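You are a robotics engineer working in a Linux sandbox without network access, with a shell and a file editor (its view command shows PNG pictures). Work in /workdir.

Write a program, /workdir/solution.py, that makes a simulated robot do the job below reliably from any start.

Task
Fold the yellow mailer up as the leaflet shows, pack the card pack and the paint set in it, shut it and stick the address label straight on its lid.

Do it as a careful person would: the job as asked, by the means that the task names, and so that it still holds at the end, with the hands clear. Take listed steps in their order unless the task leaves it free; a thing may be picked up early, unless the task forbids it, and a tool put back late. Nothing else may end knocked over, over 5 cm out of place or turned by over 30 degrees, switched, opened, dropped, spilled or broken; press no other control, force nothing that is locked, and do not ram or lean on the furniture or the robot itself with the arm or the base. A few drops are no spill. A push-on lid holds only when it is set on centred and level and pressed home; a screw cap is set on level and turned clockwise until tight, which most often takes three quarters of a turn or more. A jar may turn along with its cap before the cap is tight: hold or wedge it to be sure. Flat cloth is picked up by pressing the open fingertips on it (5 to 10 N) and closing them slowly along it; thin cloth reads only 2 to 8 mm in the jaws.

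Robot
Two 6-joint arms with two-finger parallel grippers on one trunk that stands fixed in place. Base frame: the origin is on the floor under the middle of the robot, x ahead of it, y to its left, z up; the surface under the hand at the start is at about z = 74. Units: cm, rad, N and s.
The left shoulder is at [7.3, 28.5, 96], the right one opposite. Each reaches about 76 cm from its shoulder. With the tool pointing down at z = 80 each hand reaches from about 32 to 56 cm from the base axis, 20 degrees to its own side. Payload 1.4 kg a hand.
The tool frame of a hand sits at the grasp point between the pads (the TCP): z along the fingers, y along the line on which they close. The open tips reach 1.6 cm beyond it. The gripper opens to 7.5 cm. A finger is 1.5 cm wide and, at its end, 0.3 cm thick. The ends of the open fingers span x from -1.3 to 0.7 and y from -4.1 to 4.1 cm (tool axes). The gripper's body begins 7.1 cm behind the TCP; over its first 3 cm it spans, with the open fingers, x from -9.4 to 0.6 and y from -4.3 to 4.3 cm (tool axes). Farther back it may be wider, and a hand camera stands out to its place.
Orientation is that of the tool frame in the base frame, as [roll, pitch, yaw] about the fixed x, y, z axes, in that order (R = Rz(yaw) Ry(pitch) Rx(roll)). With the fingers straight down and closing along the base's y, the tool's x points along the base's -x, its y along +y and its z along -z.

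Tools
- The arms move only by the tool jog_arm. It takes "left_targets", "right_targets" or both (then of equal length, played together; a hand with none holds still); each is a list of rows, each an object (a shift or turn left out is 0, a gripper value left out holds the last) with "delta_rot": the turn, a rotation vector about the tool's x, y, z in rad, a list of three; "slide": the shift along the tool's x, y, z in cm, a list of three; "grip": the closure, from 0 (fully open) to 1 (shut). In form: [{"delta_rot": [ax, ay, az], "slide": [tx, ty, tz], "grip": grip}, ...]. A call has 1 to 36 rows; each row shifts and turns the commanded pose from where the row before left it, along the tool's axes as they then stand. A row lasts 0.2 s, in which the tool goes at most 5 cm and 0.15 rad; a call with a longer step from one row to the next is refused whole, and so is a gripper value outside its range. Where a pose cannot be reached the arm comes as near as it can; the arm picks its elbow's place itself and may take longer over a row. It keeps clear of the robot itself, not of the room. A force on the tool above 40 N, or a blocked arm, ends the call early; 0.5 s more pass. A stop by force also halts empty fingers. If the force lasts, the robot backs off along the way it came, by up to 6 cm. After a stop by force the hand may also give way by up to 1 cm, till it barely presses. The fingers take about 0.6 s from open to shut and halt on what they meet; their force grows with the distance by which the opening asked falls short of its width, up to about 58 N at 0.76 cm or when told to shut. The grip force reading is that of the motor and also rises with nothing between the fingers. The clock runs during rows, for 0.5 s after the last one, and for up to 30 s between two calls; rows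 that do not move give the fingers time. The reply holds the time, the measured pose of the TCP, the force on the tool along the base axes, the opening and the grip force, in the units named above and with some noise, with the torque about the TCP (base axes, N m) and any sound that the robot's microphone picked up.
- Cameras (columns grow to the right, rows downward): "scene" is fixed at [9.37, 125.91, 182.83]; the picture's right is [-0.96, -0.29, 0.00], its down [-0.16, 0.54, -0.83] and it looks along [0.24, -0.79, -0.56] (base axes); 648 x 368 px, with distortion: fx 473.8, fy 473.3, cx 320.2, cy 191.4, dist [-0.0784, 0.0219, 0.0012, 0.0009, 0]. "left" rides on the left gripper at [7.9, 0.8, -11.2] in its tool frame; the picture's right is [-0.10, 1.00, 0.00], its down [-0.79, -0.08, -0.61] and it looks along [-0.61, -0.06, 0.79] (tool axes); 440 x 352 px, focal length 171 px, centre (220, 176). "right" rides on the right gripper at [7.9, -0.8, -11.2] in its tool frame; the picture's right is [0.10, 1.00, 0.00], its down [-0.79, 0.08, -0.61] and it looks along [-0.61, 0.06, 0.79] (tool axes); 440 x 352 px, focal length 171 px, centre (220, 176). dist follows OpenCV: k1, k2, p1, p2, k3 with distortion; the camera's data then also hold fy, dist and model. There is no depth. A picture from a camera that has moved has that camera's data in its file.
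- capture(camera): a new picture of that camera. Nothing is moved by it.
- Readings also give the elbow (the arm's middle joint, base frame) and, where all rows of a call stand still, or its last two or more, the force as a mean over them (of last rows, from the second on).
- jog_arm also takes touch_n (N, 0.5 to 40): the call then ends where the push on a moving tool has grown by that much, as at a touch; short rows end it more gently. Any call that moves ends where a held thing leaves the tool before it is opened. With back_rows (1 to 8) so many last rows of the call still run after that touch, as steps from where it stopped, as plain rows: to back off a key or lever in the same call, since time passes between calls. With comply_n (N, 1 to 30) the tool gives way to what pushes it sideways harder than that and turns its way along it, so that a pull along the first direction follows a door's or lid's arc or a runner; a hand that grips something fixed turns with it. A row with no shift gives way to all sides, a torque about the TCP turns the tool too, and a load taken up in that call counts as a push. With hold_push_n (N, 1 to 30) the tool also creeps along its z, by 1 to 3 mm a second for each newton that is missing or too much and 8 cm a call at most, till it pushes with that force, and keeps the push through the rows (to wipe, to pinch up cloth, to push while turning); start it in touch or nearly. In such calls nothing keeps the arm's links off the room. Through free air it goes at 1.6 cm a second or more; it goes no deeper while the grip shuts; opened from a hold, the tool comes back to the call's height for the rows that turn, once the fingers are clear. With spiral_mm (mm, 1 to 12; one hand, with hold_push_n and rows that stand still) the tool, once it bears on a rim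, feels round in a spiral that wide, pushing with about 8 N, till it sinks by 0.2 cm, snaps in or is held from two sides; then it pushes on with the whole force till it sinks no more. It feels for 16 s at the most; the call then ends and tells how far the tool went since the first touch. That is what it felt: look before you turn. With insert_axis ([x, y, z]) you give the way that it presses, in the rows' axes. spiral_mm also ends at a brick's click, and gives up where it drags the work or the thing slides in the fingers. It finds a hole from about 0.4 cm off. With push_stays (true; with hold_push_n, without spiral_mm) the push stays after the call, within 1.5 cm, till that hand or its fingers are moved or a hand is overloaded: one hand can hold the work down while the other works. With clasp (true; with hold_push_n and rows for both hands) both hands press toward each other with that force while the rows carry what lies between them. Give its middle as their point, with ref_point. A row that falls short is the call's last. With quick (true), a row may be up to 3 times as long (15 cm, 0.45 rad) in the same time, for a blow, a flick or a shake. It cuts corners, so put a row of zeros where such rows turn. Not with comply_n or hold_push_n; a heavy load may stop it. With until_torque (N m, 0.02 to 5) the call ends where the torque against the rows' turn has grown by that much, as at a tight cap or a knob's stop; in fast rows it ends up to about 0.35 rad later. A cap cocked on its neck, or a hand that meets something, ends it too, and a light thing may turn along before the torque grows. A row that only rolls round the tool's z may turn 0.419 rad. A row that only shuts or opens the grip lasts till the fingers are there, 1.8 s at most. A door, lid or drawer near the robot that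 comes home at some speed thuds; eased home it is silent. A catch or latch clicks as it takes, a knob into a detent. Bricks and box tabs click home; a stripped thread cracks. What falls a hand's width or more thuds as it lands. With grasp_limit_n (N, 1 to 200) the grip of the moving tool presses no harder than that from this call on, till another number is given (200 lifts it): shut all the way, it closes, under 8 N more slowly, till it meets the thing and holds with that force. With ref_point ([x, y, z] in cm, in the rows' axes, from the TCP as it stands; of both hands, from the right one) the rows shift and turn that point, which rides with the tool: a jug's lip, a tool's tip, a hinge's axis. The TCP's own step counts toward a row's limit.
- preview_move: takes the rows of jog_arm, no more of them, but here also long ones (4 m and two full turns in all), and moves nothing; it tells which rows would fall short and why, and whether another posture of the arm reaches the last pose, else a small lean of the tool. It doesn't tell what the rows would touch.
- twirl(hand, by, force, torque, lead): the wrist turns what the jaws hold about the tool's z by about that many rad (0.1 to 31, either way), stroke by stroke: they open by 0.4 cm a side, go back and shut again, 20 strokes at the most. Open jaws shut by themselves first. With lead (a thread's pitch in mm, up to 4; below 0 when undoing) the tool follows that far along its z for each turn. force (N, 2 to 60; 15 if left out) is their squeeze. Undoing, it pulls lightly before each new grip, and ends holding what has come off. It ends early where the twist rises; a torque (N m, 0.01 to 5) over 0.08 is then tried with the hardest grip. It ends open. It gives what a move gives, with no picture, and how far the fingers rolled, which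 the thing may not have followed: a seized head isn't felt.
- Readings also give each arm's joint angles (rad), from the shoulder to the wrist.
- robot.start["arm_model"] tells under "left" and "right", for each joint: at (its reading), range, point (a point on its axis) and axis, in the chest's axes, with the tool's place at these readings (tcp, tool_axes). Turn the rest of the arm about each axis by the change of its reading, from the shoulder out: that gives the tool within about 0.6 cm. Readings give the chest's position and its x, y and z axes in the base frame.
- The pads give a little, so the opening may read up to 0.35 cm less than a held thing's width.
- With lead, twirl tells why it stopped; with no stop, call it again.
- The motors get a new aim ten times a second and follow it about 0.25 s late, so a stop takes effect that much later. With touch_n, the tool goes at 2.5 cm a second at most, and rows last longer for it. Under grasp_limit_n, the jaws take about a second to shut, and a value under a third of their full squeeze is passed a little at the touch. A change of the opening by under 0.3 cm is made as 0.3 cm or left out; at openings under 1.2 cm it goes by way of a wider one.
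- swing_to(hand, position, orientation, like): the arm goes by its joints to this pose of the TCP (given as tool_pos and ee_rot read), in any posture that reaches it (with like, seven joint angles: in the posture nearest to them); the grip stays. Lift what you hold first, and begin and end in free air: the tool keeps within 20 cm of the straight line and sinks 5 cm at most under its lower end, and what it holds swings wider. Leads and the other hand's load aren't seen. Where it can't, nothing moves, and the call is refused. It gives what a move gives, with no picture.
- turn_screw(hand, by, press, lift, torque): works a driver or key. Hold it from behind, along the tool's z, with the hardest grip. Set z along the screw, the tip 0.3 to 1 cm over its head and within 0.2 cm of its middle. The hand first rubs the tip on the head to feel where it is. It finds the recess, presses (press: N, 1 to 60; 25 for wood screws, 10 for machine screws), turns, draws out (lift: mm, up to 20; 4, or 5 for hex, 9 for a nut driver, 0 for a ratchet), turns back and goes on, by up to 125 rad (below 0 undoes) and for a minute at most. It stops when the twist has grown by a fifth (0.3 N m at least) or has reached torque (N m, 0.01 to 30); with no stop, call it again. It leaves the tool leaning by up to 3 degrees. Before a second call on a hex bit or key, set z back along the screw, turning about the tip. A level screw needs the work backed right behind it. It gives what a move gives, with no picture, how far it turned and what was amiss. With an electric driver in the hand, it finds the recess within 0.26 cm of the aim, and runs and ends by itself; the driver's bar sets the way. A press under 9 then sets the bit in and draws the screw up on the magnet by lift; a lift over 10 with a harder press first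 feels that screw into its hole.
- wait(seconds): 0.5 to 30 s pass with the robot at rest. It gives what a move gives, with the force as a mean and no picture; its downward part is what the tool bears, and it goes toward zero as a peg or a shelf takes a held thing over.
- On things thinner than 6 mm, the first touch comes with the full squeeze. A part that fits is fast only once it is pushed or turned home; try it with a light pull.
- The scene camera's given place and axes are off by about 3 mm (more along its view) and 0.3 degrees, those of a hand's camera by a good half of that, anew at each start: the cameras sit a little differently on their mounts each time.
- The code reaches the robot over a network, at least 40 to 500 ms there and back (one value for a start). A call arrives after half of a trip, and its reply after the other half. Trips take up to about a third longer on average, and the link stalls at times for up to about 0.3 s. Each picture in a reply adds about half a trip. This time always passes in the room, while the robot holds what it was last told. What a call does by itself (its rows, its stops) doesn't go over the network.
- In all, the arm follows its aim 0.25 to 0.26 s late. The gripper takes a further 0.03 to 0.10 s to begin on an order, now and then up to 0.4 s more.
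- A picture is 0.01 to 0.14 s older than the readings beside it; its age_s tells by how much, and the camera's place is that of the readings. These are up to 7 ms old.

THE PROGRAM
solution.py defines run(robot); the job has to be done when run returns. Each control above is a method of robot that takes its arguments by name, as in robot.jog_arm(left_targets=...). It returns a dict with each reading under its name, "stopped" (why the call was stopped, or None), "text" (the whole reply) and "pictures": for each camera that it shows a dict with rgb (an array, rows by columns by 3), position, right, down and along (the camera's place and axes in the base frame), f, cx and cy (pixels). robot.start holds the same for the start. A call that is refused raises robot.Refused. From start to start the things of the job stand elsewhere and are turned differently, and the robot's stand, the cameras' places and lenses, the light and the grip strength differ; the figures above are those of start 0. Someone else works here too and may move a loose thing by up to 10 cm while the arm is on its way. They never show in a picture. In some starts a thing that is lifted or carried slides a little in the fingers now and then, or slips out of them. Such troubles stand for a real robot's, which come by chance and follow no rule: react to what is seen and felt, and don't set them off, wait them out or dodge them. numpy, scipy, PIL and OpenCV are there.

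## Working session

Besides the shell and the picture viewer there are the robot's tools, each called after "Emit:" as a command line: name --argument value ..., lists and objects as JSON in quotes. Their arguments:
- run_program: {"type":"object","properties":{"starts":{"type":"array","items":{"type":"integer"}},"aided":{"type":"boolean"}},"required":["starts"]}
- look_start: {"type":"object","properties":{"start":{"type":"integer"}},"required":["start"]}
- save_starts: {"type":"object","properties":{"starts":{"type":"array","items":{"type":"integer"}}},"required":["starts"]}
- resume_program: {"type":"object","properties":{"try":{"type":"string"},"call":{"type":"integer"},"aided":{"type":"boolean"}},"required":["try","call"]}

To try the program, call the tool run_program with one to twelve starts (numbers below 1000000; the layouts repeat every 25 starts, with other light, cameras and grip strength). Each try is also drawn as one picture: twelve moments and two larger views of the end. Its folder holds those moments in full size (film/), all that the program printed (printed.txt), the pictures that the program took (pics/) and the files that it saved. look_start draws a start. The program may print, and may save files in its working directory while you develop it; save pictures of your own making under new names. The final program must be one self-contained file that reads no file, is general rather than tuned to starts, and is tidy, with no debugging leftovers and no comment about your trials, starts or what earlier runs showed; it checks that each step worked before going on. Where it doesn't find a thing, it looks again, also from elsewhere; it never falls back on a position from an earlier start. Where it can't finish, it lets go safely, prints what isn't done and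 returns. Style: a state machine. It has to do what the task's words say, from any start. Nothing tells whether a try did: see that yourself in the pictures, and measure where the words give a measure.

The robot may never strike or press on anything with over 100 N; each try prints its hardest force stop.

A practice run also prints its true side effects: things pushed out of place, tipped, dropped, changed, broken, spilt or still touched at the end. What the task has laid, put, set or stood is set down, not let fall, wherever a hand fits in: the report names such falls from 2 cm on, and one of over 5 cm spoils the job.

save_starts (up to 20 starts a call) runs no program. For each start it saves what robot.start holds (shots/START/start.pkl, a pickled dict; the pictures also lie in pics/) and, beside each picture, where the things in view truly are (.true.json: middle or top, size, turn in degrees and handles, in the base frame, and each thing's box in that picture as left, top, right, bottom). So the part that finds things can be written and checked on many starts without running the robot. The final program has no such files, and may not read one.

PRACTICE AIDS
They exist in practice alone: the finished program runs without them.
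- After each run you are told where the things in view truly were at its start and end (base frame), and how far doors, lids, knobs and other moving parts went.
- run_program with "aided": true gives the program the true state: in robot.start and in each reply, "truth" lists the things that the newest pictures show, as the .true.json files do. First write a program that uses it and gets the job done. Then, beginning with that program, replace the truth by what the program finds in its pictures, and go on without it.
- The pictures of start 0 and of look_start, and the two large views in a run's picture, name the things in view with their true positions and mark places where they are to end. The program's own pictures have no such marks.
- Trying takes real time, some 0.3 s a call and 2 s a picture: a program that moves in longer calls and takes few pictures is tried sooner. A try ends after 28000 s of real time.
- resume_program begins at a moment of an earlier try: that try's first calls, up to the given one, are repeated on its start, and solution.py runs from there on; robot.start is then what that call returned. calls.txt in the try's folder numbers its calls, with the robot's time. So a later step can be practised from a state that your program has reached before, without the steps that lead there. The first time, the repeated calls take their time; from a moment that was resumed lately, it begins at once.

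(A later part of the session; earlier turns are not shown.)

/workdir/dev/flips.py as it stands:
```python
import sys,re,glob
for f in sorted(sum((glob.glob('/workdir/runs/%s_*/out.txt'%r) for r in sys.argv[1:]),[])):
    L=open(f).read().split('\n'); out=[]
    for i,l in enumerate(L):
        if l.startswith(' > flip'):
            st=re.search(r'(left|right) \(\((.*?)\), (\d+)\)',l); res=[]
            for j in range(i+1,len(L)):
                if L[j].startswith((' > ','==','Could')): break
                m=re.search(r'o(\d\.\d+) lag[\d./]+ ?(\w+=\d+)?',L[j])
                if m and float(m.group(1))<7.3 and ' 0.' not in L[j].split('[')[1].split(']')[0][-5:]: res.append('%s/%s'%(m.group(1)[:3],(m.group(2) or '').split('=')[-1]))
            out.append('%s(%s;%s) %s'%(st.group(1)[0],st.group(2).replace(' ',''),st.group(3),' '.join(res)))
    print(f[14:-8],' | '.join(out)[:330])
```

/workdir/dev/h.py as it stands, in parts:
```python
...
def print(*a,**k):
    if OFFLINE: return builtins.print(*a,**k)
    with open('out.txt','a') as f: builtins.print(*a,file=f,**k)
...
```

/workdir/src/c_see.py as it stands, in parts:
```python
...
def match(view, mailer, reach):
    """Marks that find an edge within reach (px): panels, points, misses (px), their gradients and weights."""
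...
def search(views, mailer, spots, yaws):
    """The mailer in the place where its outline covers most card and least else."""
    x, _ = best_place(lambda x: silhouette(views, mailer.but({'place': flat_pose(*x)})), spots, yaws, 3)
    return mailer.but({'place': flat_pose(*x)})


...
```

View /workdir/runs/076_start90/film/10_605s.png

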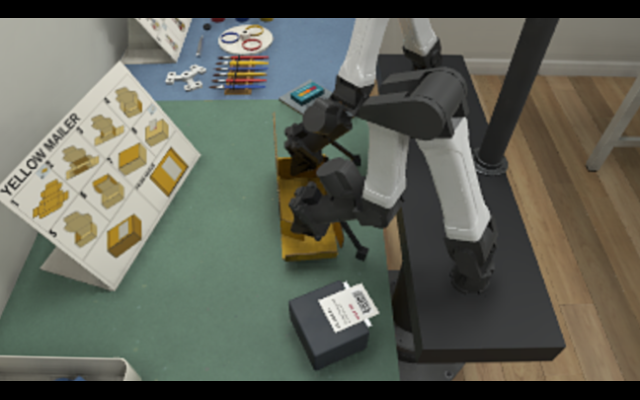

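```bash
cd /workdir; cat > dev/rims.py <<'E'
import sys,glob,re
for run in sys.argv[1:]:
  for f in sorted(glob.glob('/workdir/runs/%s_*/out.txt'%run)):
    A={}; out=None
    for l in open(f):
        if l.startswith('== CK') or l.startswith('Could') or l.startswith('END'):
            if out and len(out)>1: print(f[14:25],' '.join(out))
            out=None
        if l.startswith((' LOOK',' >')) and 'roll a side' not in l: continue
        for k,v in re.findall(r'\b([A-Za-z]{2,3})=(-?\d+)',l): A[k]=int(v)
        m=re.match(r' > roll a side wall (\w)',l)
        if m: S=m.group(1).upper(); out=[S]
        if out:
            if re.search(r'jaws 3.40',l): top=A.get(S+'r',0); F=0; P=''
            m=re.match(r'#\d+ \d+s %s \[([^\]]*)\] m\[([^\]]*)\].* F \[([^\]]*)\]'%S.lower(),l)
            if m and 'top' in dir():
                top=max(top,A.get(S+'r',0)); z=float(m.group(3).split()[2])
                if z>F: F=z; P=m.group(1).split()[2]
            if re.search(r'jaws 1.02',l): out.append('[%d F%d z%s f%d b%d]'%(top,F,P,A['fr'],A['ba']))
            if 'click' in l: out.append('CLICK')
E
python3 dev/rims.py 075 076 | cut -c1-190
```

```text
075_start72 L [76 F30 z1.5 f84 b84] [75 F29 z1.5 f84 b84] CLICK
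075_start72 R [90 F24 z1.8 f91 b90] [71 F27 z1.6 f91 b90] CLICK
075_start73 L [65 F28 z1.7 f83 b84] [74 F31 z1.7 f83 b84] CLICK
075_start73 R [90 F26 z1.7 f90 b89] CLICK
075_start74 R [78 F32 z1.9 f84 b91] [85 F30 z0.8 f84 b91] CLICK
075_start74 L [89 F25 z1.5 f88 b90] CLICK
075_start75 L [59 F26 z1.8 f83 b83] [68 F30 z1.4 f83 b91] [74 F30 z1.2 f83 b91] CLICK
075_start75 R [90 F26 z1.3 f91 b89] CLICK
075_start76 L [62 F28 z1.7 f84 b84] [75 F30 z1.7 f84 b84] [74 F35 z1.6 f84 b84] [74 F32 z1.6 f84 b84] CLICK
075_start76 R [89 F24 z1.4 f89 b89] CLICK
075_start77 L [62 F26 z1.7 f83 b92] [77 F28 z1.4 f83 b92] [75 F32 z1.4 f83 b92] [75 F32 z1.4 f83 b92] CLICK
075_start77 R [89 F24 z1.5 f90 b90] CLICK
075_start78 L [58 F26 z1.9 f84 b83] [76 F32 z1.6 f84 b83] [75 F36 z1.5 f84 b83] CLICK
075_start78 R [90 F23 z1.4 f90 b90] [85 F28 z1.1 f87 b87] CLICK
075_start79 L [56 F26 z1.3 f84 b92] [77 F28 z0.9 f84 b92] [89 F32 z0.6 f84 b92] CLICK
075_start79 R [90 F28 z1.6 f90 b90] CLICK
075_start81 L [76 F28 z1.7 f84 b92] CLICK
075_start82 L [65 F26 z1.5 f84 b92] [73 F28 z1 f84 b92] [74 F29 z0.9 f84 b92] [74 F29 z1 f84 b92] CLICK
075_start82 R [83 F22 z1.6 f89 b89] CLICK
075_start83 R [90 F25 z1.6 f84 b86] CLICK
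075_start83 L [90 F24 z1.5 f90 b87] CLICK
075_start86 L [65 F26 z1.4 f84 b81] [77 F28 z0.7 f84 b81] CLICK
075_start86 R [90 F24 z1.8 f88 b89] CLICK
076_start80 L [57 F26 z1.6 f82 b83] [77 F26 z1.3 f82 b83] [74 F32 z1.1 f82 b83] [73 F33 z1.2 f82 b83] [83 F30 z1 f82 b83] CLICK
076_start80 R [90 F24 z1.6 f90 b89] CLICK
076_start84 L [75 F30 z1.7 f86 b92] [76 F34 z1.6 f86 b92] [77 F30 z1.5 f86 b92] [77 F30 z1.4 f86 b92] [91 F32 z1.3 f86 b92] CLICK
076_start84 R [89 F26 z1.7 f90 b89] CLICK
076_start85 L [60 F26 z1.3 f85 b92] [76 F26 z1.3 f85 b92] [74 F28 z0.9 f85 b92] CLICK
076_start85 R [91 F28 z1.2 f90 b89] CLICK
076_start87 L [76 F29 z1.6 f82 b92] [76 F28 z1.6 f82 b92] [75 F32 z1.5 f82 b92] CLICK
076_start87 R [69 F20 z2.1 f90 b89] CLICK
076_start88 L [56 F27 z1.7 f83 b83] [77 F28 z1.5 f83 b83] [74 F31 z1.4 f83 b83] [74 F31 z1.5 f83 b83] [75 F33 z1.4 f83 b83] CLICK
076_start88 R [90 F26 z1.6 f90 b89] CLICK
076_start89 L [67 F26 z1.7 f83 b84] [75 F28 z1.5 f83 b84] [74 F28 z1.2 f83 b84] [75 F33 z1.4 f83 b84] [74 F28 z1.2 f83 b84] [72 F32 z1.5 f83 b84] CLICK
076_start89 R [89 F20 z1.8 f90 b88] CLICK
076_start90 R [67 F27 z1.6 f84 b92] [77 F29 z1.5 f84 b92] [75 F33 z1.4 f84 b92] [74 F32 z1.5 f84 b92] [74 F33 z1.5 f84 b92] [75 F34 z1.5 f84 b92]
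076_start91 L [64 F29 z1.8 f84 b84] [74 F31 z1.8 f84 b84] [75 F34 z1.7 f84 b84] [89 F27 z1.7 f84 b84] CLICK
076_start91 R [89 F27 z1.3 f90 b88] CLICK
076_start92 R [61 F26 z1.8 f84 b92] [75 F29 z1.7 f84 b92] [74 F34 z1.7 f84 b92] [77 F30 z1.8 f84 b92] [76 F31 z1.6 f84 b92] [75 F30 z1.8 f84 b92]
076_start92 R [74 F26 z1.6 f84 b83] [74 F31 z1.7 f84 b83] CLICK
076_start92 L [89 F26 z1.5 f90 b88] CLICK
076_start93 L [60 F28 z2 f84 b92] [75 F30 z2 f84 b92] [77 F31 z1.9 f84 b92] [76 F31 z2.1 f84 b92] [78 F31 z1.9 f84 b92] CLICK
076_start93 R [88 F23 z1.5 f90 b89] CLICK
076_start94 R [45 F26 z1.6 f84 b92] [77 F28 z0.9 f84 b92] CLICK
076_start94 L [86 F21 z1.6 f90 b88] CLICK
076_start95 L [61 F27 z1.9 f84 b83] [75 F30 z1.7 f84 b83] [75 F32 z1.7 f84 b83] [75 F33 z1.7 f84 b83] [75 F34 z1.7 f84 b83] CLICK
076_start95 R [89 F28 z1.4 f90 b89] CLICK
```

```bash
cd /workdir; for d in runs/07[56]_*; do awk -v d=${d:5} '/^ > roll a side/{n++} n==1&&/LOOK/&&!s{s=1; printf "%s %s :", d, ($0 ~ /\| [^|]*ba=[^|]*\| ERR/)?"fresh":"STALE"} n==1&&s&&/^(#| tab)/{if(match($0,/ba=[0-9]+/)) printf " %s", substr($0,RSTART,RLENGTH)} n==1&&/^Could|^== CK/{print ""; exit}' $d/out.txt; done; python3 dev/rims.py 071 072 073 074 | cut -c1-160 | head -60; grep -n "'back': 97" dev/src_bak*/g_job.py | cut -c1-150
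```

```text
075_start72 fresh : ba=90
075_start73 fresh : ba=90
075_start74 fresh : ba=91
075_start75 fresh : ba=91
075_start76 fresh : ba=90
075_start77 fresh : ba=92
075_start78 fresh : ba=90
075_start79 fresh : ba=92
075_start81 fresh : ba=92 ba=90
075_start82 fresh : ba=92
075_start83 fresh : ba=86
075_start86 fresh : ba=81 ba=91
076_start80 fresh : ba=90
076_start84 fresh : ba=92
076_start85 fresh : ba=92 ba=90
076_start87 fresh : ba=92
076_start88 fresh : ba=91
076_start89 fresh :
076_start90 fresh : ba=92
076_start91 fresh : ba=90
076_start92 fresh : ba=92
076_start93 fresh : ba=92
076_start94 fresh : ba=92
076_start95 fresh : ba=91
071_start10 L [53 F24 z1.8 f78 b92] [75 F27 z1 f78 b92] [73 F33 z0.9 f78 b92] [73 F32 z1 f78 b92] [73 F34 z0.8 f78 b92] [43 F11 z6.7 f78 b92]
071_start4/ L [53 F27 z1.5 f79 b92] [74 F25 z1.3 f79 b92] [74 F30 z0.9 f79 b92] [71 F29 z1.1 f79 b92] [74 F28 z1.1 f79 b92] [71 F35 z0.9 f83 b92]
071_start4/ L [74 F26 z1.6 f81 b92] [73 F25 z1.2 f81 b92] [75 F29 z0.9 f81 b92] [74 F26 z1.1 f81 b92] [76 F30 z0.9 f81 b92] [87 F27 z1 f81 b92]
071_start4/ L [62 F22 z1.9 f80 b80] [70 F27 z1 f80 b92] [72 F28 z1.1 f80 b92] [72 F30 z1 f80 b92] [72 F30 z0.8 f80 b92] [75 F28 z1 f80 b92]
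071_start4/ L [74 F22 z1.7 f82 b92] [70 F26 z1.5 f82 b92] [72 F28 z1 f82 b92] [76 F30 z0.8 f82 b92] CLICK
071_start4/ R [81 F20 z1.5 f90 b88] CLICK
071_start7/ L [52 F25 z1.7 f81 b92] [65 F26 z1.6 f81 b92] [74 F30 z0.8 f81 b92] [86 F29 z0.8 f81 b92] [70 F33 z0.7 f81 b92] [74 F30 z1 f81 b92] CLICK
071_start7/ R [89 F25 z1.5 f88 b89] CLICK
072_start14 L [92 F24 z1.8 f84 b88] CLICK
072_start14 R [78 F20 z1.5 f90 b88] CLICK
072_start55 L [70 F27 z1.5 f83 b92] [74 F28 z1.1 f83 b92] [74 F32 z1 f83 b92] CLICK
072_start55 R [90 F27 z1.3 f90 b88] CLICK
072_start59 L [58 F31 z2 f89 b92] [71 F32 z1.7 f89 b92] [92 F31 z1.6 f89 b92] CLICK
072_start59 R [89 F29 z1.4 f89 b90] CLICK
072_start60 L [52 F26 z1.4 f84 b84] [75 F28 z0.9 f84 b84] [72 F29 z0.7 f84 b84] [77 F28 z0.8 f84 b84] [75 F31 z0.7 f84 b84] CLICK
072_start60 R [90 F25 z1.6 f91 b89] CLICK
072_start62 R [62 F26 z1.7 f87 b92] [73 F30 z1.3 f87 b92] [74 F32 z1.3 f87 b92] [80 F36 z1 f87 b92] CLICK
072_start62 L [89 F27 z1.6 f90 b89] CLICK
072_start63 L [55 F28 z2 f84 b92] [74 F34 z1.7 f84 b92] [82 F36 z1.5 f84 b92] [69 F11 z7 f84 b90] [45 F2 z4.3 f70 b90] [42 F3 z2.8 f62 b90]
072_start66 L [49 F21 z2.6 f85 b84] [91 F18 z2.1 f85 b84] CLICK
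072_start66 R [88 F28 z1.5 f88 b86] CLICK
072_start67 R [60 F28 z1.7 f89 b92] [74 F30 z1.5 f89 b92] [90 F21 z1.6 f89 b92] CLICK
072_start67 L [89 F27 z1.6 f90 b90] CLICK
072_start68 L [61 F27 z2.1 f86 b92] [77 F30 z2.1 f86 b92] CLICK
072_start68 R [89 F25 z1.5 f90 b88] [90 F27 z1.2 f90 b88] CLICK
072_start70 L [91 F26 z1.4 f87 b84] CLICK
072_start70 R [89 F26 z1.6 f91 b87] [89 F30 z1.2 f91 b87] [72 F36 z1.3 f91 b87] [89 F37 z1.4 f91 b87] CLICK
dev/src_bak4/g_job.py:184:        self.lead(hand, [{'back': 97}], press=9)
dev/src_bak4/g_job.py:199:            self.lead(helper, [{'back': 97}], press=9)
dev/src_bak5/g_job.py:184:        self.lead(hand, [{'back': 97}], press=9)
dev/src_bak5/g_job.py:199:            self.lead(helper, [{'back': 97}], press=9)
dev/src_bak6/g_job.py:189:        self.lead(hand, [{'back': 97}], press=9)
dev/src_bak6/g_job.py:204:            self.lead(helper, [{'back': 97}], press=9)
dev/src_bak7/g_job.py:190:        self.lead(hand, [{'back': 97}], press=9)
dev/src_bak7/g_job.py:205:            self.lead(helper, [{'back': 97}], press=9)
dev/src_bak8/g_job.py:194:        self.lead(hand, [{'back': 97}], press=9)
dev/src_bak8/g_job.py:209:            self.lead(helper, [{'back': 97}], press=9)
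dev/src_bak9/g_job.py:195:        self.lead(hand, [{'back': 97}], press=9)
dev/src_bak9/g_job.py:210:            self.lead(helper, [{'back': 97}], press=9)
```

```bash
cd /workdir; awk '/^#479/,/END/' runs/076_start90/out.txt | cut -c1-200 | head -14; echo; grep -A14 "the tabs do not click" runs/076_start92/out.txt | cut -c1-200
```

```text
#479 715s r [9.2 2.7 2 ] m[-0.09 0.07 0.16] 0.6° F [-1 -1 2] o1.60 |box 0.4 0.4 -0.1 4° t0 
Could not roll the first side wall over: the tabs do not click.
#480 717s l [-9.8 2.4 2.6] m[-0.07 -0.59 -0.67] 2.0° F [-1 -0 0] o2.69 Ri=105 Lbe=69 Rr=68 ba=82 |box 0.4 0.4 -0.1 4° t0 
#481 719s l [-11.1 -1.6 7.1] m[0.04 -0.61 -0.87] 2.7° F [0 2 -3] o2.69 |box 0.4 0.4 -0.1 4° t0 
#482 721s r [9.4 0.1 8.6] m[0.15 -0.27 -0.68] 1.2° F [1 -0 -2] o3.02 Ri=97 Rr=56 ba=80 |box 2.2 -1.4 3.9 -1° t14 
#483 724s r [32.5 -5.5 19.3] m[0.18 -0.1 -0.21] 1.1° F [-0 0 -2] o0.84 Ri=121 Ro=90 Rr=59 |box 27.0 -13.0 18.2 37° t28 
#484 726s l [-26.9 -4.1 19 ] m[-0.03 0.14 -0.49] 2.8° F [0 -2 -1] o0.00 ba=82 |box 27.0 -13.0 18.3 36° t28 
 LOOK #486 726s cpu4.0 fit -0.52 -0.58 off -13.48 26.72 -37.5° | fr=84 ba=82 Rfe=90 Rbe=90 Ro=90 Rr=59 Ri=120 Lbe=69 | ERR Ri 62>62(120) Rr 40>40(59) Ro 52>52(90) ba 49>49(82) ?ba12 ?fr12 ?ba12 ?li12 
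Could not make room to fold the first side: the mailer does not look as it should.
 LOOK #488 726s cpu3.2 fit -0.57 -0.57 off -13.54 26.64 -37.5° | fr=84 ba=82 Rfe=90 Ro=90 Rr=59 Ri=120 Lbe=69 | ERR Ri 62>62(120) Rr 40>40(59) Ro 52>52(90) ba 49>49(82) ?ba12 ?fr12 ?ba12 ?li12 ?tu12 ?
Could not make room to fold the first side: the mailer does not look as it should.
 LOOK #490 726s cpu3.7 fit -0.50 -0.58 off -13.54 26.64 -37.5° | fr=84 ba=82 Rfe=90 Ro=90 Rr=60 Ri=120 Lbe=69 | ERR Ri 62>62(120) Rr 40>40(60) Ro 52>52(90) ba 49>49(82) ?ba12 ?fr12 ?ba12 ?li12 ?tu12 ?
Could not make room to fold the first side: the mailer does not look as it should.
 LOOK #492 726s cpu3.2 fit -0.53 -0.58 off -13.54 26.64 -37.5° | fr=84 ba=82 Rfe=90 Ro=90 Rr=60 Ri=120 Lbe=69 | ERR Ri 62>62(120) Rr 40>40(60) Ro 52>52(90) ba 49>49(82) ?ba12 ?fr12 ?ba12 ?li12 ?tu12 ?

Could not roll the first side wall over: the tabs do not click.
#505 791s l [-8.9 1.4 1.3] m[-0.05 -1.15 -0.74] 1.7° F [-1 0 0] o2.68 Ri=106 Lbe=76 Rr=67 ba=82 |box 0.2 -0.1 -0.1 5° t0 
#506 792s l [-8.2 -3.9 5.3] m[0.35 -0.51 -0.51] 1.7° F [-0 3 -2] o2.68 Lbe=72 |box 0.2 -0.1 -0.1 5° t0 
#507 795s r [9.5 0.2 8.8] m[0.29 -0.13 -0.49] 1.2° F [1 1 -2] o3.02 Rr=42 Ri=80 Rbe=89 Rfe=89 Lo=3 |box 1.7 -1.7 1.2 -1° t6 
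#508 798s r [36.8 -3.2 19.1] m[0.07 -0.19 -0.36] 0.7° F [-1 -1 -2] o0.00 Lo=0 fr=82 ba=46 Ri=65 |box 1.3 -1.4 -0.1 -0° t0 
#509 801s l [-22 -9.6 18.8] m[0.1 0.13 -0.62] 1.9° F [-0 -0 -2] o0.00 Rr=36 Ro=52 |box 1.3 -1.4 -0.1 -0° t0 
 LOOK #511 801s cpu1.3 fit 0.45 off -0.20 0.09 -0.1° | fr=82 Ro=52 Rr=36 Ri=65 Lfe=-10 Lbe=72 Li=67 | ERR Ri 62>58(65) ?Rfe10 ?Lfe10 ?Lbe12 
#512 808s l [-17.6 4.7 10.9] m[-0.13 -0.09 0.15] 0.6° F [-0 1 -0] o0.00 
 LOOK #513 808s cpu1.9 fit 0.41 off 0.11 0.00 -0.1° | fr=82 ba=46 Ro=52 Rr=36 Ri=65 Lfe=-10 Lbe=72 Li=67 | ERR  ?Rfe12 
#514 817s l [-0.7 3.9 10.6] m[-0.04 -0.1 0.18] 0.3° F [-1 -0 0] o0.00 Rbe=83 
 LOOK #515 817s cpu2.4 fit 0.32 off 0.07 0.04 -0.3° | fr=82 ba=46 Rfe=88 Rbe=83 Ro=52 Rr=36 Ri=65 Lfe=-10 Lbe=72 Li=67 | ERR li 4>8(-1) 
== CK 515 make room to fold the first side t=817 Lfe=-10 Li=67 fr=82 Lbe=72 ba=46 Rfe=88 Ro=52 Ri=65 Rbe=83 Rr=36
 EFFORTS 37 5 -97: 4.1 | 39 1 -90: 2.0 | 39 4 -90: 2.0 | 41 1 -90: 2.0 | 39 0 -80: 2.0
 > pinch a flap right ((-5, -15, -1), 2.4, 83.4, (fr=89)) cost 2.3 k3 Ri/finger4:0.7 trunk/link8:6.5
#516 822s l [-23.4 -8.4 19.7] m[0.05 0.1 0.22] 0.2° F [-0 3 1] o0.00 
```

```bash
cd /workdir; grep -B12 -A6 "Could not make room to crease" runs/076_start88/out.txt | cut -c1-230; echo; awk '/CK.*crease the left back ear/{n++} n==1' runs/076_start85/out.txt | head -32 | cut -c1-200
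```

```text
#73 200s l [-4.8 -9.2 0.4] m[-0.27 -0.66 0.41] 3.2° F [0 -2 22] o6.16 lag6.2/0.05 
#76 206s l [-4.5 -7.9 3.1] m[-0.04 -1.37 1.1 ] 1.8° F [-3 -5 21] o5.72 lag10.0/0.23 fr=51 
#77 209s l [-4.5 -8.8 5.2] m[0.01 0.01 -0.4 ] 0.1° F [3 -1 0] o7.50 fr=21 
 LOOK #79 209s cpu0.1 fit 0.42 off -0.10 0.05 0.1° | fr=21 | ERR  
 > pinch a flap right ((-4.5, -12, -1), 2.4, 74.1, ()) cost 2.2 k3 Rfe/finger4:2.7 trunk/body:4.7
#80 214s l [-35.5 17.2 19.3] m[0.01 0.17 -0.19] 0.4° F [1 3 1] o2.40 
#81 220s r [5.5 -11.4 6.1] m[-0.03 0.27 0.29] 0.4° F [1 1 1] o4.56 
 LOOK #83 220s cpu0.1 fit 0.43 off -0.16 0.14 0.3° | fr=21 | ERR  
#84 223s r [4.4 -10.2 1.3] m[-0.11 -0.08 0.06] 0.2° F [1 -1 1] o4.56 
#85 225s r [4.5 -9.6 1.1] m[0 0.19 0.11] 0.5° F [-0 1 -0] o2.90 |box 0.1 0.4 0.0 0° t0 
#86 226s r [4.5 -9.6 1.5] m[0 0.78 0.5 ] 1.6° F [0 -0 2] o2.16 fr=24 |box 0.1 0.4 -0.1 -1° t0 
#87 227s r [4.7 -7.6 2.8] m[0.22 -0.46 -1.54] 6.4° F [-1 -6 12] o1.00 fr=40 |box 0.4 2.0 0.0 -1° t0 stopped in row 2 (right hand): the force on the tool passed its limit at 40
Could not make room to crease: stopped in row 2 (right hand): the force on the tool passed its limit at 40 N (the readings are from after the stop); the commanded pose is now the measured one.
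#88 229s r [4.6 -9.1 1.8] m[-0.17 -1.52 -1.03] 3.8° F [-1 0 0] o3.50 fr=23 |box 0.3 2.3 0.0 0° t0 
#89 231s r [5.9 -11.8 8 ] m[-0.16 -1.67 -1.21] 4.8° F [-1 0 -2] o3.50 |box 0.3 2.3 0.0 0° t0 
#90 236s r [14.2 -16.2 18.5] m[-0.1 -0.88 -1 ] 5.3° F [-1 -2 -1] o0.00 |box 0.3 2.3 0.0 0° t0 
 LOOK #92 236s cpu0.4 fit 0.38 off 0.02 -0.00 0.1° | fr=23 | ERR  
== CK 92 make room to crease t=236 fr=23
 EFFORTS 38 -8 -57: 13.3 | 36 -9 -90: 10.0 | 36 -8 -80: 10.3 | 36 -8 -100: x4 | 36 -12 -90: 6.0 | 36 -11 -80: 2.7

== CK 134 crease the left back ear t=261 fr=54 Rbe=73
 > flip a flap right ((1, -25, -1), 48) cost 0.6 k2 fr/cam:5.1 table/body:6.1
#135 265s r [-11.8 10 5.5] m[-0.11 -0.01 0.06] 0.4° F [2 -4 1] o7.48 
 LOOK #137 265s cpu0.1 fit 0.55 off 0.03 0.01 0.1° | fr=54 | ERR  
#138 267s r [-11.7 9.9 1 ] m[0.03 -0.06 0 ] 0.5° F [2 -3 1] o7.48 
#139 270s r [-12.1 10 0.7] m[-0.33 0 0.56] 2.7° F [4 -1 20] o7.41 lag10.3/0.24 
#140 271s r [-12.1 10.1 0.6] m[-0.83 0.09 0.4 ] 3.1° F [-1 -0 16] o5.88 lag9.8/0.25 |box -0.5 0.1 0.0 0° t0 
#144 279s r [-11.1 9.9 2.9] m[-1.69 -0.12 0.94] 2.3° F [-5 -2 20] o4.73 lag13.6/0.39 Lbe=52 |box -0.3 0.4 0.0 2° t0 
#145 281s r [-11.9 10.2 6.4] m[-0.15 0.15 0.6 ] 0.8° F [2 -4 1] o7.45 Lbe=22 |box 0.3 0.1 0.0 2° t0 
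 LOOK #147 281s cpu0.2 fit 0.50 off 0.06 0.03 0.2° | fr=54 Lbe=22 | ERR  
 > pinch a flap right ((0, -25, -1), 2.4, 67.5, (Lbe=140)) cost 1.7 k3 fr/cam:3.9 table/body:5.5
#148 284s r [-14.8 7.1 6 ] m[-0.31 0.16 0.19] 0.4° F [-2 3 0] o4.73 
 LOOK #150 284s cpu0.2 fit 0.52 off -0.08 0.07 0.3° | fr=54 Rbe=72 Lbe=22 | ERR  
#151 287s r [-13 9.2 1.9] m[-0.09 0.16 0.18] 0.2° F [3 -6 1] o4.73 
#152 288s r [-13 9.3 1.7] m[-0.15 0.28 -0.04] 0.7° F [-1 2 -0] o4.73 
#153 289s r [-12.9 9.1 1.6] m[-0.04 0.06 -0.1 ] 0.3° F [-3 4 -1] o4.73 
#154 290s r [-13 9.4 1.9] m[-0.12 0.43 0.62] 1.0° F [0 1 0] o3.26 
#155 292s r [-13.5 9.2 1.7] m[-0.04 0.25 0.44] 0.9° F [-4 3 3] o0.88 Lbe=17 
#156 294s r [-10.6 9.2 4 ] m[0.06 0.22 -0.22] 0.3° F [-2 4 -1] o0.00 |box 1.2 -0.5 0.0 -1° t0 
Could not crease the left back ear: the flap is not between the fingers.
#158 297s r [-10.5 9.3 4.2] m[0.08 0.1 0.16] 0.1° F [1 -3 -0] o2.52 |box 1.2 -0.5 0.0 -1° t0 
#159 299s r [-13.1 6.3 9.4] m[-0.05 0.05 -0.4 ] 0.5° F [0 -1 -1] o2.52 |box 1.2 -0.5 0.0 -1° t0 
#160 302s r [15.2 -15.1 19.4] m[0.18 0.21 -0.09] 0.3° F [0 2 2] o0.00 |box 1.2 -0.5 0.0 -1° t0 
 LOOK #162 302s cpu0.5 fit 0.39 off 0.01 -0.13 -0.0° | fr=54 Rbe=72 | ERR  ?Rbe10 ?Lbe17 
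#163 308s l [-18.5 8.4 9.3] m[0.09 0.05 0.14] 0.4° F [-3 -2 -0] o0.00 
 LOOK #164 308s cpu0.7 fit 0.55 off -0.01 -0.06 0.1° | fr=54 Rbe=72 Lbe=17 | ERR  ?Rbe10 
#165 315s r [11.8 2.1 9.2] m[-0.02 0.12 0.16] 0.2° F [0 -4 -0] o0.00 
 LOOK #166 315s cpu1.0 fit 0.48 off -0.03 -0.04 0.1° | fr=54 Rbe=72 Lbe=17 | ERR  
== CK 166 make room to crease t=315 fr=54 Lbe=17 Rbe=72
#167 323s l [-42.3 2.6 19.3] m[0.2 -0.17 -0.16] 0.1° F [2 4 1] o0.00 
#168 329s r [14.1 -14.5 19.5] m[-0.07 -0.08 0 ] 0.1° F [0 2 -0] o0.00 
 EFFORTS 41 -12 -73: 0.7 | 39 -7 -90: x4 | 39 -7 -100: x4 | 39 -8 -75: 6.2 | 37 -7 -90: 12.5 | 37 -7 -100: x4 | 39 -11 -75: 0.8 | 37 -7 -80: 7.5
```

```bash
cd /workdir; for s in 85 94; do grep -B34 "Could not crease the left inner" runs/076_start$s/out.txt | cut -c1-150 | sed -E 's/ lag[0-9./]+//' | grep -vE "o7.[345].*$|^$" | tail -24; echo; done; python3 dev/flips.py 076 2>&1 | tail -30 | cut -c1-170
```

```text
 LOOK #255 467s cpu0.4 fit 0.30 off -0.09 0.16 0.4° | fr=54 Lbe=72 Li=10 | ERR  ?Ri11 
#256 472s r [9 -2.3 8.9] m[-0.09 -0.1 -0.37] 0.2° F [-0 0 0] o3.30 
 LOOK #257 472s cpu0.6 fit 0.22 off -0.04 0.12 0.1° | fr=54 Rbe=72 Ri=68 Lbe=72 Li=10 | ERR  
#263 483s r [-19.7 -2 0.7] m[-1.15 0.01 0.86] 4.2° F [1 1 20] o6.39 |box -0.7 -0.3 0.0 -1° t0 
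#266 489s r [-18.8 -1.8 2.5] m[-2.15 0.21 0.54] 4.2° F [-6 -2 20] o4.28 Lbe=76 
 LOOK #269 491s cpu0.5 fit 0.36 off -0.06 0.03 0.0° | fr=54 Lbe=72 Li=10 | ERR  ?Lbe11 
#270 497s r [-18.3 8.7 10.2] m[-0.03 -0.16 0.11] 0.5° F [-1 1 -1] o1.50 
 LOOK #271 497s cpu0.6 fit 0.49 off -0.06 0.11 0.3° | fr=54 Lbe=72 Li=10 | ERR  
#277 508s r [-19.2 -1.5 0.3] m[-0.59 0.53 0.22] 2.2° F [2 -2 16] o6.39 |box -0.3 -0.2 0.0 -1° t0 
#281 516s r [-17.4 -0.4 3.4] m[-0.67 1.57 1.43] 7.2° F [-3 -8 28] o4.56 Li=61 Lr=1 Lbe=79 |box 0.7 1.7 0.0 3° t0 
 LOOK #284 518s cpu0.3 fit 0.32 off -0.03 -0.01 0.1° | fr=53 Lbe=68 Lr=-2 Li=18 | ERR  
#290 528s r [-20.1 -2 0.4] m[-1.68 0 0.64] 5.6° F [0 -4 20] o5.03 Li=14 Lr=-3 |box -0.6 -0.2 0.0 -1° t0 
#293 535s r [-17.8 -1.3 3.8] m[-1.26 0.68 1.91] 5.0° F [-6 -8 29] o4.11 Li=62 Lr=3 Lbe=74 |box 0.3 1.1 0.0 2° t0 
 LOOK #296 537s cpu0.4 fit 0.30 off -0.03 0.07 -0.3° | fr=53 Lbe=56 Li=17 | ERR  ?Rbe10 ?Ri10 
#297 542s r [6 7.6 9.5] m[0.43 0.49 -0.08] 0.5° F [1 2 -0] o2.96 
 LOOK #298 542s cpu0.6 fit 0.44 off 0.06 0.12 -0.0° | fr=53 Rbe=72 Ri=67 Lbe=56 Li=17 | ERR  
Could not crease the left inner wall: a flap does not come off the table.

#200 338s l [-19.4 1.9 0.4] m[-0.85 -0.1 0.32] 3.4° F [-2 -1 18] o6.54 |box -0.5 -0.1 0.0 0° t0 
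#203 344s l [-17.2 4 2.4] m[-0.31 1.96 0.12] 10.3° F [-6 -2 20] o4.30 Lbe=56 |box 1.1 0.9 0.0 -6° t0 
 LOOK #206 347s cpu0.5 fit 0.44 off 0.00 -0.00 0.1° | fr=56 Ri=54 Lbe=56 | ERR Lbe 73>73(56) 
#212 355s l [-20.1 1.9 0.4] m[-1.51 -0.11 0.46] 5.4° F [1 -2 20] o5.39 fr=56 |box -0.5 -0.0 0.0 -1° t0 
#215 361s l [-18 2.9 2.4] m[-1.35 0.94 0.4 ] 7.1° F [-8 -1 19] o4.34 Lbe=46 |box 1.4 0.5 0.0 -3° t0 
 LOOK #218 363s cpu0.5 fit 0.45 off 0.06 -0.01 -0.0° | fr=56 Ri=54 Lbe=56 | ERR Lbe 73>73(56) ?Lbe9 
#219 370s l [-14.3 6.2 10.3] m[-0.04 0.21 -0.09] 0.5° F [0 2 0] o0.00 
 LOOK #220 370s cpu0.7 fit 0.48 off 0.08 0.02 -0.0° | fr=56 Ri=54 Lbe=56 | ERR  
#225 379s l [-19.1 2.1 0.4] m[-0.51 0.1 0.24] 2.1° F [-1 -1 18] o6.75 |box -0.4 -0.1 0.0 1° t0 
#227 384s l [-17 2.2 2.3] m[0.02 0.2 -0.07] 1.1° F [-2 -3 19] o4.30 |box -0.4 -0.1 0.0 1° t0 
 LOOK #230 386s cpu0.4 fit 0.46 off -0.04 0.04 0.1° | fr=56 Ri=54 Lbe=56 | ERR  
#236 395s l [-20.3 2.2 0.4] m[-1.73 0.17 0.59] 6.8° F [2 1 21] o4.83 |box -0.4 -0.1 0.0 0° t0 
#239 401s l [-17.8 3.1 2.4] m[-1.14 1.08 0.42] 7.5° F [-7 -2 18] o4.38 Lbe=48 |box 1.6 0.6 0.0 -1° t0 
 LOOK #242 403s cpu0.5 fit 0.45 off 0.08 0.09 -0.0° | fr=56 Ri=54 Lbe=56 | ERR  
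Could not crease the left inner wall: a flap does not come off the table.

076_start80 r(-4.5,-12,-1;42) 5.4/46 | r(0,12,1;48) 5.0/52 | r(-1,-12,-1;48) 5.0/54 | r(2,12,1;48) 5.7/53 | r(-2,-12,-1;48) 
076_start84 r(-4.5,0,-1;48) 4.4/10 5.6/63 | l(1,25,1;48)  | l(0,-25,-1;48) 4.9/52 | r(-2,-12,-1;36) 5.8/41 5.5/52 | l(-2,-12,-1;48) 6.1/53
076_start85 l(4.5,12,1;42) 5.6/45 | r(0,12,1;48) 5.0/53 | r(1,-25,-1;48) 4.7/52 | r(0,-12,-1;48) 4.8/70 | r(2,12,1;48) 5.7/53 | r(-2,0,-1;48) 4.4/ 4.2/76 4.5/61 4.1/62 | 
076_start87 r(4.5,0,1;48) 4.4/10 5.5/63 | l(-1,25,1;48)  | l(1,-25,-1;48) 5.0/53 | l(0,12,1;48) 5.4/52 | l(-2,0,-1;48) 4.2/4 5.5/64
076_start88 l(4.5,0,1;48) 5.7/51 | r(0,12,1;48) 5.0/55 | r(0,-12,-1;48) 5.0/53 | r(2,12,1;48) 5.7/52 | r(-2,0,-1;48) 4.4/7 4.2/3 5.7/60
076_start89 r(-7,0,-1;36) 5.7/40 | r(1,12,1;48) 5.0/51 | r(0,-25,-1;48)  | r(2,12,1;48) 5.7/52 | r(-2,-12,-1;48) 5.7/51
076_start90 r(-2,0,1;48) 6.1/54 | r(-4.5,-12,-1;42) 5.6/47 | l(0,25,1;48)  | l(1,-25,-1;48) 5.0/52 | l(-2,-12,-1;48) 5.7/52
076_start91 r(-4.5,-12,-1;42) 5.5/47 | r(1,12,1;48) 5.0/52 | r(1,-25,-1;48)  | r(2,12,1;48) 5.7/53 | r(-2,-25,-1;48) 
076_start92 l(4.5,0,1;36) 5.7/41 5.4/50 | l(-1,25,1;48)  | l(-1,-12,-1;48) 4.9/53 | l(2,12,1;48) 5.7/52 | l(-2,-12,-1;48) 5.4/53
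076_start93 r(0,0,-1;48) 5.5/51 | r(-7,0,1;48) 4.6/20 | r(0,12,1;48) 4.9/53 | r(1,-12,-1;48) 4.9/53 | r(0,12,1;48) 5.4/53
076_start94 r(2,0,1;48) 5.7/53 | r(-4.5,-12,-1;48) 5.5/52 | l(-1,25,1;48)  | l(1,-25,-1;48) 4.9/53 | l(2,-12,-1;48) 4.3/56 4.3/46 4.3/ 4.3/48 | l(-2,0,-1;48) 5.8/52
076_start95 r(-4.5,-12,-1;48) 5.5/52 | r(-1,25,1;48) 5.0/53 | r(0,-25,-1;48)  | r(2,0,1;48) 4.5/3 5.7/58 | r(-2,-25,-1;48) 
```

```bash
cd /workdir; for s in 80 95; do awk '/CK.*stick the label/{n++} n>=1' runs/076_start$s/out.txt | cut -c1-170 | sed -E 's/ lag[0-9./]+//' | head -36; echo; done
```

```text
== CK 745 stick the label on t=1102 Lfe=90 fr=89 Lo=90 Rfe=90 Lr=91 Li=89 Ro=90 Lbe=90 ba=91 Rr=86 Ri=93 Rbe=90 Rw=90 Lw=94 li=91 tu=88
 > take the label left (46, 0, -1) cost 1.5 k5 trunk/link1:4.1 Rw/finger9:4.7
#746 1105s r [27.5 -5.2 19.3] m[-0.06 0.1 -0.14] 0.2° F [-1 1 0] o0.00 
#747 1108s l [-22.7 -4.2 12 ] m[-0.12 0.1 0.01] 0.3° F [-1 -1 1] o6.46 
 LOOK #749 1108s cpu0.1 fit 0.57 off 0.24 -0.11 0.4° |  | ERR  
 NOTICE #749 label True true 47.7 20.1 -87 z81.5 off 0.29 -0.22 0.1° dz0.0 in box frame -24.17 1.36 14.6°
#750 1110s l [-23.4 -2.1 9.8] m[0.02 0.1 -0.08] 0.3° F [1 -1 2] o6.46 
#751 1110s l [-23.4 -2.1 9.8] m[-0.01 0.12 -0.01] 0.2° F [-0 -0 -0] o6.46 
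#752 1114s l [-23.9 -1.2 8.2] m[-0.15 -0.36 -0.2 ] 0.8° F [-0 -3 1] o0.72 stopped in row 12 (left hand): the held thing left the tool; the commanded 
Could not stick the label on: stopped in row 12 (left hand): the held thing left the tool; the commanded pose is now the measured one.
#753 1115s l [-23.9 -1 8.4] m[0.04 0.2 0.17] 0.6° F [0 -1 1] o3.19 
#754 1116s l [-22.6 -5.8 13.3] m[0.04 0.07 0 ] 0.3° F [0 1 -1] o3.19 
#755 1120s l [-30.6 -16.4 19.5] m[0.11 -0.11 0.02] 0.4° F [0 0 -2] o0.00 
 LOOK #757 1120s cpu0.2 fit 0.61 off 0.10 -0.12 0.9° |  | ERR  
== CK 757 make room to finish t=1120 Lfe=90 fr=89 Lo=90 Rfe=90 Lr=91 Li=89 Ro=90 Lbe=90 ba=91 Rr=86 Ri=93 Rbe=90 Rw=90 Lw=94 li=91 tu=88
== CK 757 stick the label on t=1120 Lfe=90 fr=89 Lo=90 Rfe=90 Lr=91 Li=89 Ro=90 Lbe=90 ba=91 Rr=86 Ri=93 Rbe=90 Rw=90 Lw=94 li=91 tu=88
 > take the label left (46, 0, -1) cost 1.7 k5 trunk/link1:4.1 Rw/finger9:4.7
#758 1124s l [-23 -4 12] m[-0.26 0.16 0.02] 0.4° F [0 -1 2] o6.54 
 LOOK #760 1124s cpu0.1 fit 0.53 off 0.26 -0.17 -0.2° |  | ERR  
 NOTICE #760 label True true 48.2 20.2 -87 z81.5 off 0.27 -0.15 0.1° dz0.0 in box frame -24.37 1.83 14.6°
#761 1126s l [-23.9 -1.8 9.9] m[-0.2 0.06 0.02] 0.2° F [-0 -4 -0] o6.54 
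#762 1126s l [-23.8 -1.7 9.9] m[-0.15 0.14 0.05] 0.4° F [0 0 -0] o6.54 
#763 1127s l [-23.6 -1.8 9.8] m[0.06 0.07 -0.05] 0.3° F [1 2 -0] o6.54 
#764 1130s l [-23.9 -0.3 8.4] m[0.16 0.21 0.01] 0.8° F [-0 1 1] o0.76 
 tab 8.58 0.08 #765 jaws 0.00>0.04 grip 6 Fz 1  
#767 1140s l [-24.5 1.8 13.2] m[0.11 0.04 -0.03] 0.3° F [0 -1 -1] o0.04 
#768 1141s l [-24.5 1.7 17.2] m[0.08 -0.04 -0.01] 0.3° F [0 -1 -1] o0.04 
#769 1143s l [-0.5 0.1 15 ] m[-0.19 0.08 -0.02] 0.3° F [-3 -3 0] o0.04 
 LOOK #771 1143s cpu0.1 fit 0.59 off 0.14 -0.09 0.5° |  | ERR  
#772 1144s l [-0.6 0.2 13.1] m[-0.25 0.2 0.11] 0.3° F [0 1 0] o0.04 
#773 1145s l [-0.4 0.1 12.9] m[-0.11 0.09 -0.08] 0.2° F [-1 -2 0] o0.04 
#774 1146s l [-0.4 0.1 12.9] m[-0.07 0.05 -0.05] 0.4° F [1 1 -1] o0.04 
#775 1150s l [-0.3 -2.2 7.2] m[-0 0.18 0.05] 0.6° F [0 1 1] o0.04 
 > pin the label right yaw -37 tilt 30 cost 0.7 k1 other:4.5 Rw/finger4:6.3
#776 1152s r [0.2 2.7 12 ] m[0.19 -0.32 0.57] 0.2° F [3 -5 -1] o0.00 li=88 tu=91 
#777 1154s r [-0.3 3.3 6.9] m[-0.27 0.29 -0.17] 0.5° F [-0 -1 1] o0.00 

== CK 766 stick the label on t=1368 Ri=100 Rr=79 Ro=90 fr=89 Rfe=90 Rbe=90 Lfe=90 Rw=89 Lo=90 ba=91 Lr=90 Lbe=90 Li=89 li=91 Lw=93 tu=88
 > take the label left (54, 0, -1) cost 1.6 k4 Rw/finger9:4.9 trunk/link8:6.5
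#767 1374s l [-24.2 -10.2 12.3] m[0.23 -0.26 -0.08] 0.5° F [-0 1 -0] o6.52 
 LOOK #769 1374s cpu0.2 fit 0.50 off 0.04 -0.09 -0.2° |  | ERR  
 NOTICE #769 label True true 41.7 24.0 -100 z81.5 off 0.19 0.23 -0.1° dz0.0 in box frame -24.25 -4.69 0.7°
#770 1376s l [-24.2 -8.1 9.6] m[0.16 -0.36 -0.36] 1.0° F [-1 -2 1] o6.52 
#771 1377s l [-24.3 -7.7 10 ] m[0.07 0.07 0.04] 0.3° F [1 -0 -1] o6.52 
#772 1382s l [-24.2 -6.4 8.4] m[0.19 0.19 0 ] 0.9° F [0 1 1] o0.83 stopped in row 11 (left hand): the held thing left the tool; the commanded 
Could not stick the label on: stopped in row 11 (left hand): the held thing left the tool; the commanded pose is now the measured one.
#773 1384s l [-24.2 -6.3 8.4] m[0.02 0.05 0.03] 0.1° F [1 0 0] o3.31 
#774 1386s l [-24.1 -10.7 13.8] m[-0.02 -0.12 -0.14] 0.3° F [0 1 -2] o3.31 
#775 1390s l [-27.7 -16.2 19.3] m[-0.07 -0.1 -0.19] 0.4° F [1 -1 -1] o0.00 
 LOOK #777 1390s cpu0.3 fit 0.67 off -0.00 0.04 -0.2° |  | ERR  
== CK 777 make room to finish t=1390 Ri=100 Rr=79 Ro=90 fr=89 Rfe=90 Rbe=90 Lfe=90 Rw=89 Lo=90 ba=91 Lr=90 Lbe=90 Li=89 li=91 Lw=93 tu=88
== CK 777 stick the label on t=1390 Ri=100 Rr=79 Ro=90 fr=89 Rfe=90 Rbe=90 Lfe=90 Rw=89 Lo=90 ba=91 Lr=90 Lbe=90 Li=89 li=91 Lw=93 tu=88
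 > take the label left (54, 0, -1) cost 1.7 k4 Rw/finger9:4.9 trunk/link8:6.5
#778 1396s l [-24 -9.6 12.7] m[0.2 0.15 0.32] 0.5° F [0 2 0] o6.44 
 LOOK #780 1396s cpu0.1 fit 0.54 off 0.07 -0.10 -0.1° |  | ERR  
 NOTICE #780 label True true 42.5 24.0 -100 z81.5 off 0.25 0.19 -0.6° dz0.0 in box frame -24.40 -3.90 0.7°
#781 1398s l [-24.4 -7.3 9.8] m[0.07 -0.36 -0.2 ] 0.5° F [-0 -2 1] o6.44 
#782 1399s l [-24.5 -6.8 10.1] m[-0.01 0.17 0.11] 0.2° F [0 -2 0] o6.44 
#783 1400s l [-24.4 -6.7 10.2] m[0.05 0.23 0.24] 0.7° F [1 2 -1] o6.44 
#784 1401s l [-24.5 -6.8 10.1] m[-0.02 0.13 0.15] 0.2° F [0 -0 -0] o6.44 
#785 1404s l [-24.5 -6 8.3] m[-0 -0.24 -0.1 ] 0.7° F [1 -1 1] o0.76 
 tab 8.57 0.08 #786 jaws 0.00>0.04 grip 6 Fz 4  
#788 1410s l [-24.6 -2.5 13.7] m[-0.05 0.17 0.14] 0.4° F [-1 -2 -2] o0.04 
#789 1412s l [-24.5 -2.4 17.9] m[0.02 0.26 0.3 ] 0.5° F [0 -0 -1] o0.04 
#790 1414s l [-0.1 0.8 15.5] m[0.15 -0.13 0.05] 0.3° F [-2 -2 -1] o0.04 
 LOOK #792 1414s cpu0.1 fit 0.67 off -0.08 0.08 0.2° |  | ERR  
#793 1416s l [-0.1 1 13.7] m[0.22 0.01 0.29] 0.2° F [-1 -1 0] o0.04 
#794 1417s l [-0.3 1 13.5] m[-0.02 0.05 0.14] 0.1° F [1 0 0] o0.04 
#795 1418s l [-0.4 1 13.5] m[-0.06 0.05 0.05] 0.2° F [-0 0 1] o0.04 
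#796 1423s l [-0.4 -2 7.4] m[-0.12 0.13 0.24] 0.6° F [0 -1 2] o0.04 
 > pin the label right yaw -8 tilt 30 cost 0.8 k1 other:4.1 ba/cam:5.8
#797 1426s r [0.1 2.9 11.6] m[0.14 -0.1 0.2 ] 0.3° F [4 -6 -0] o0.00 
#798 1427s r [-0.1 3.1 7.1] m[-0.08 0.08 -0.04] 0.4° F [-1 4 -1] o0.00 
```

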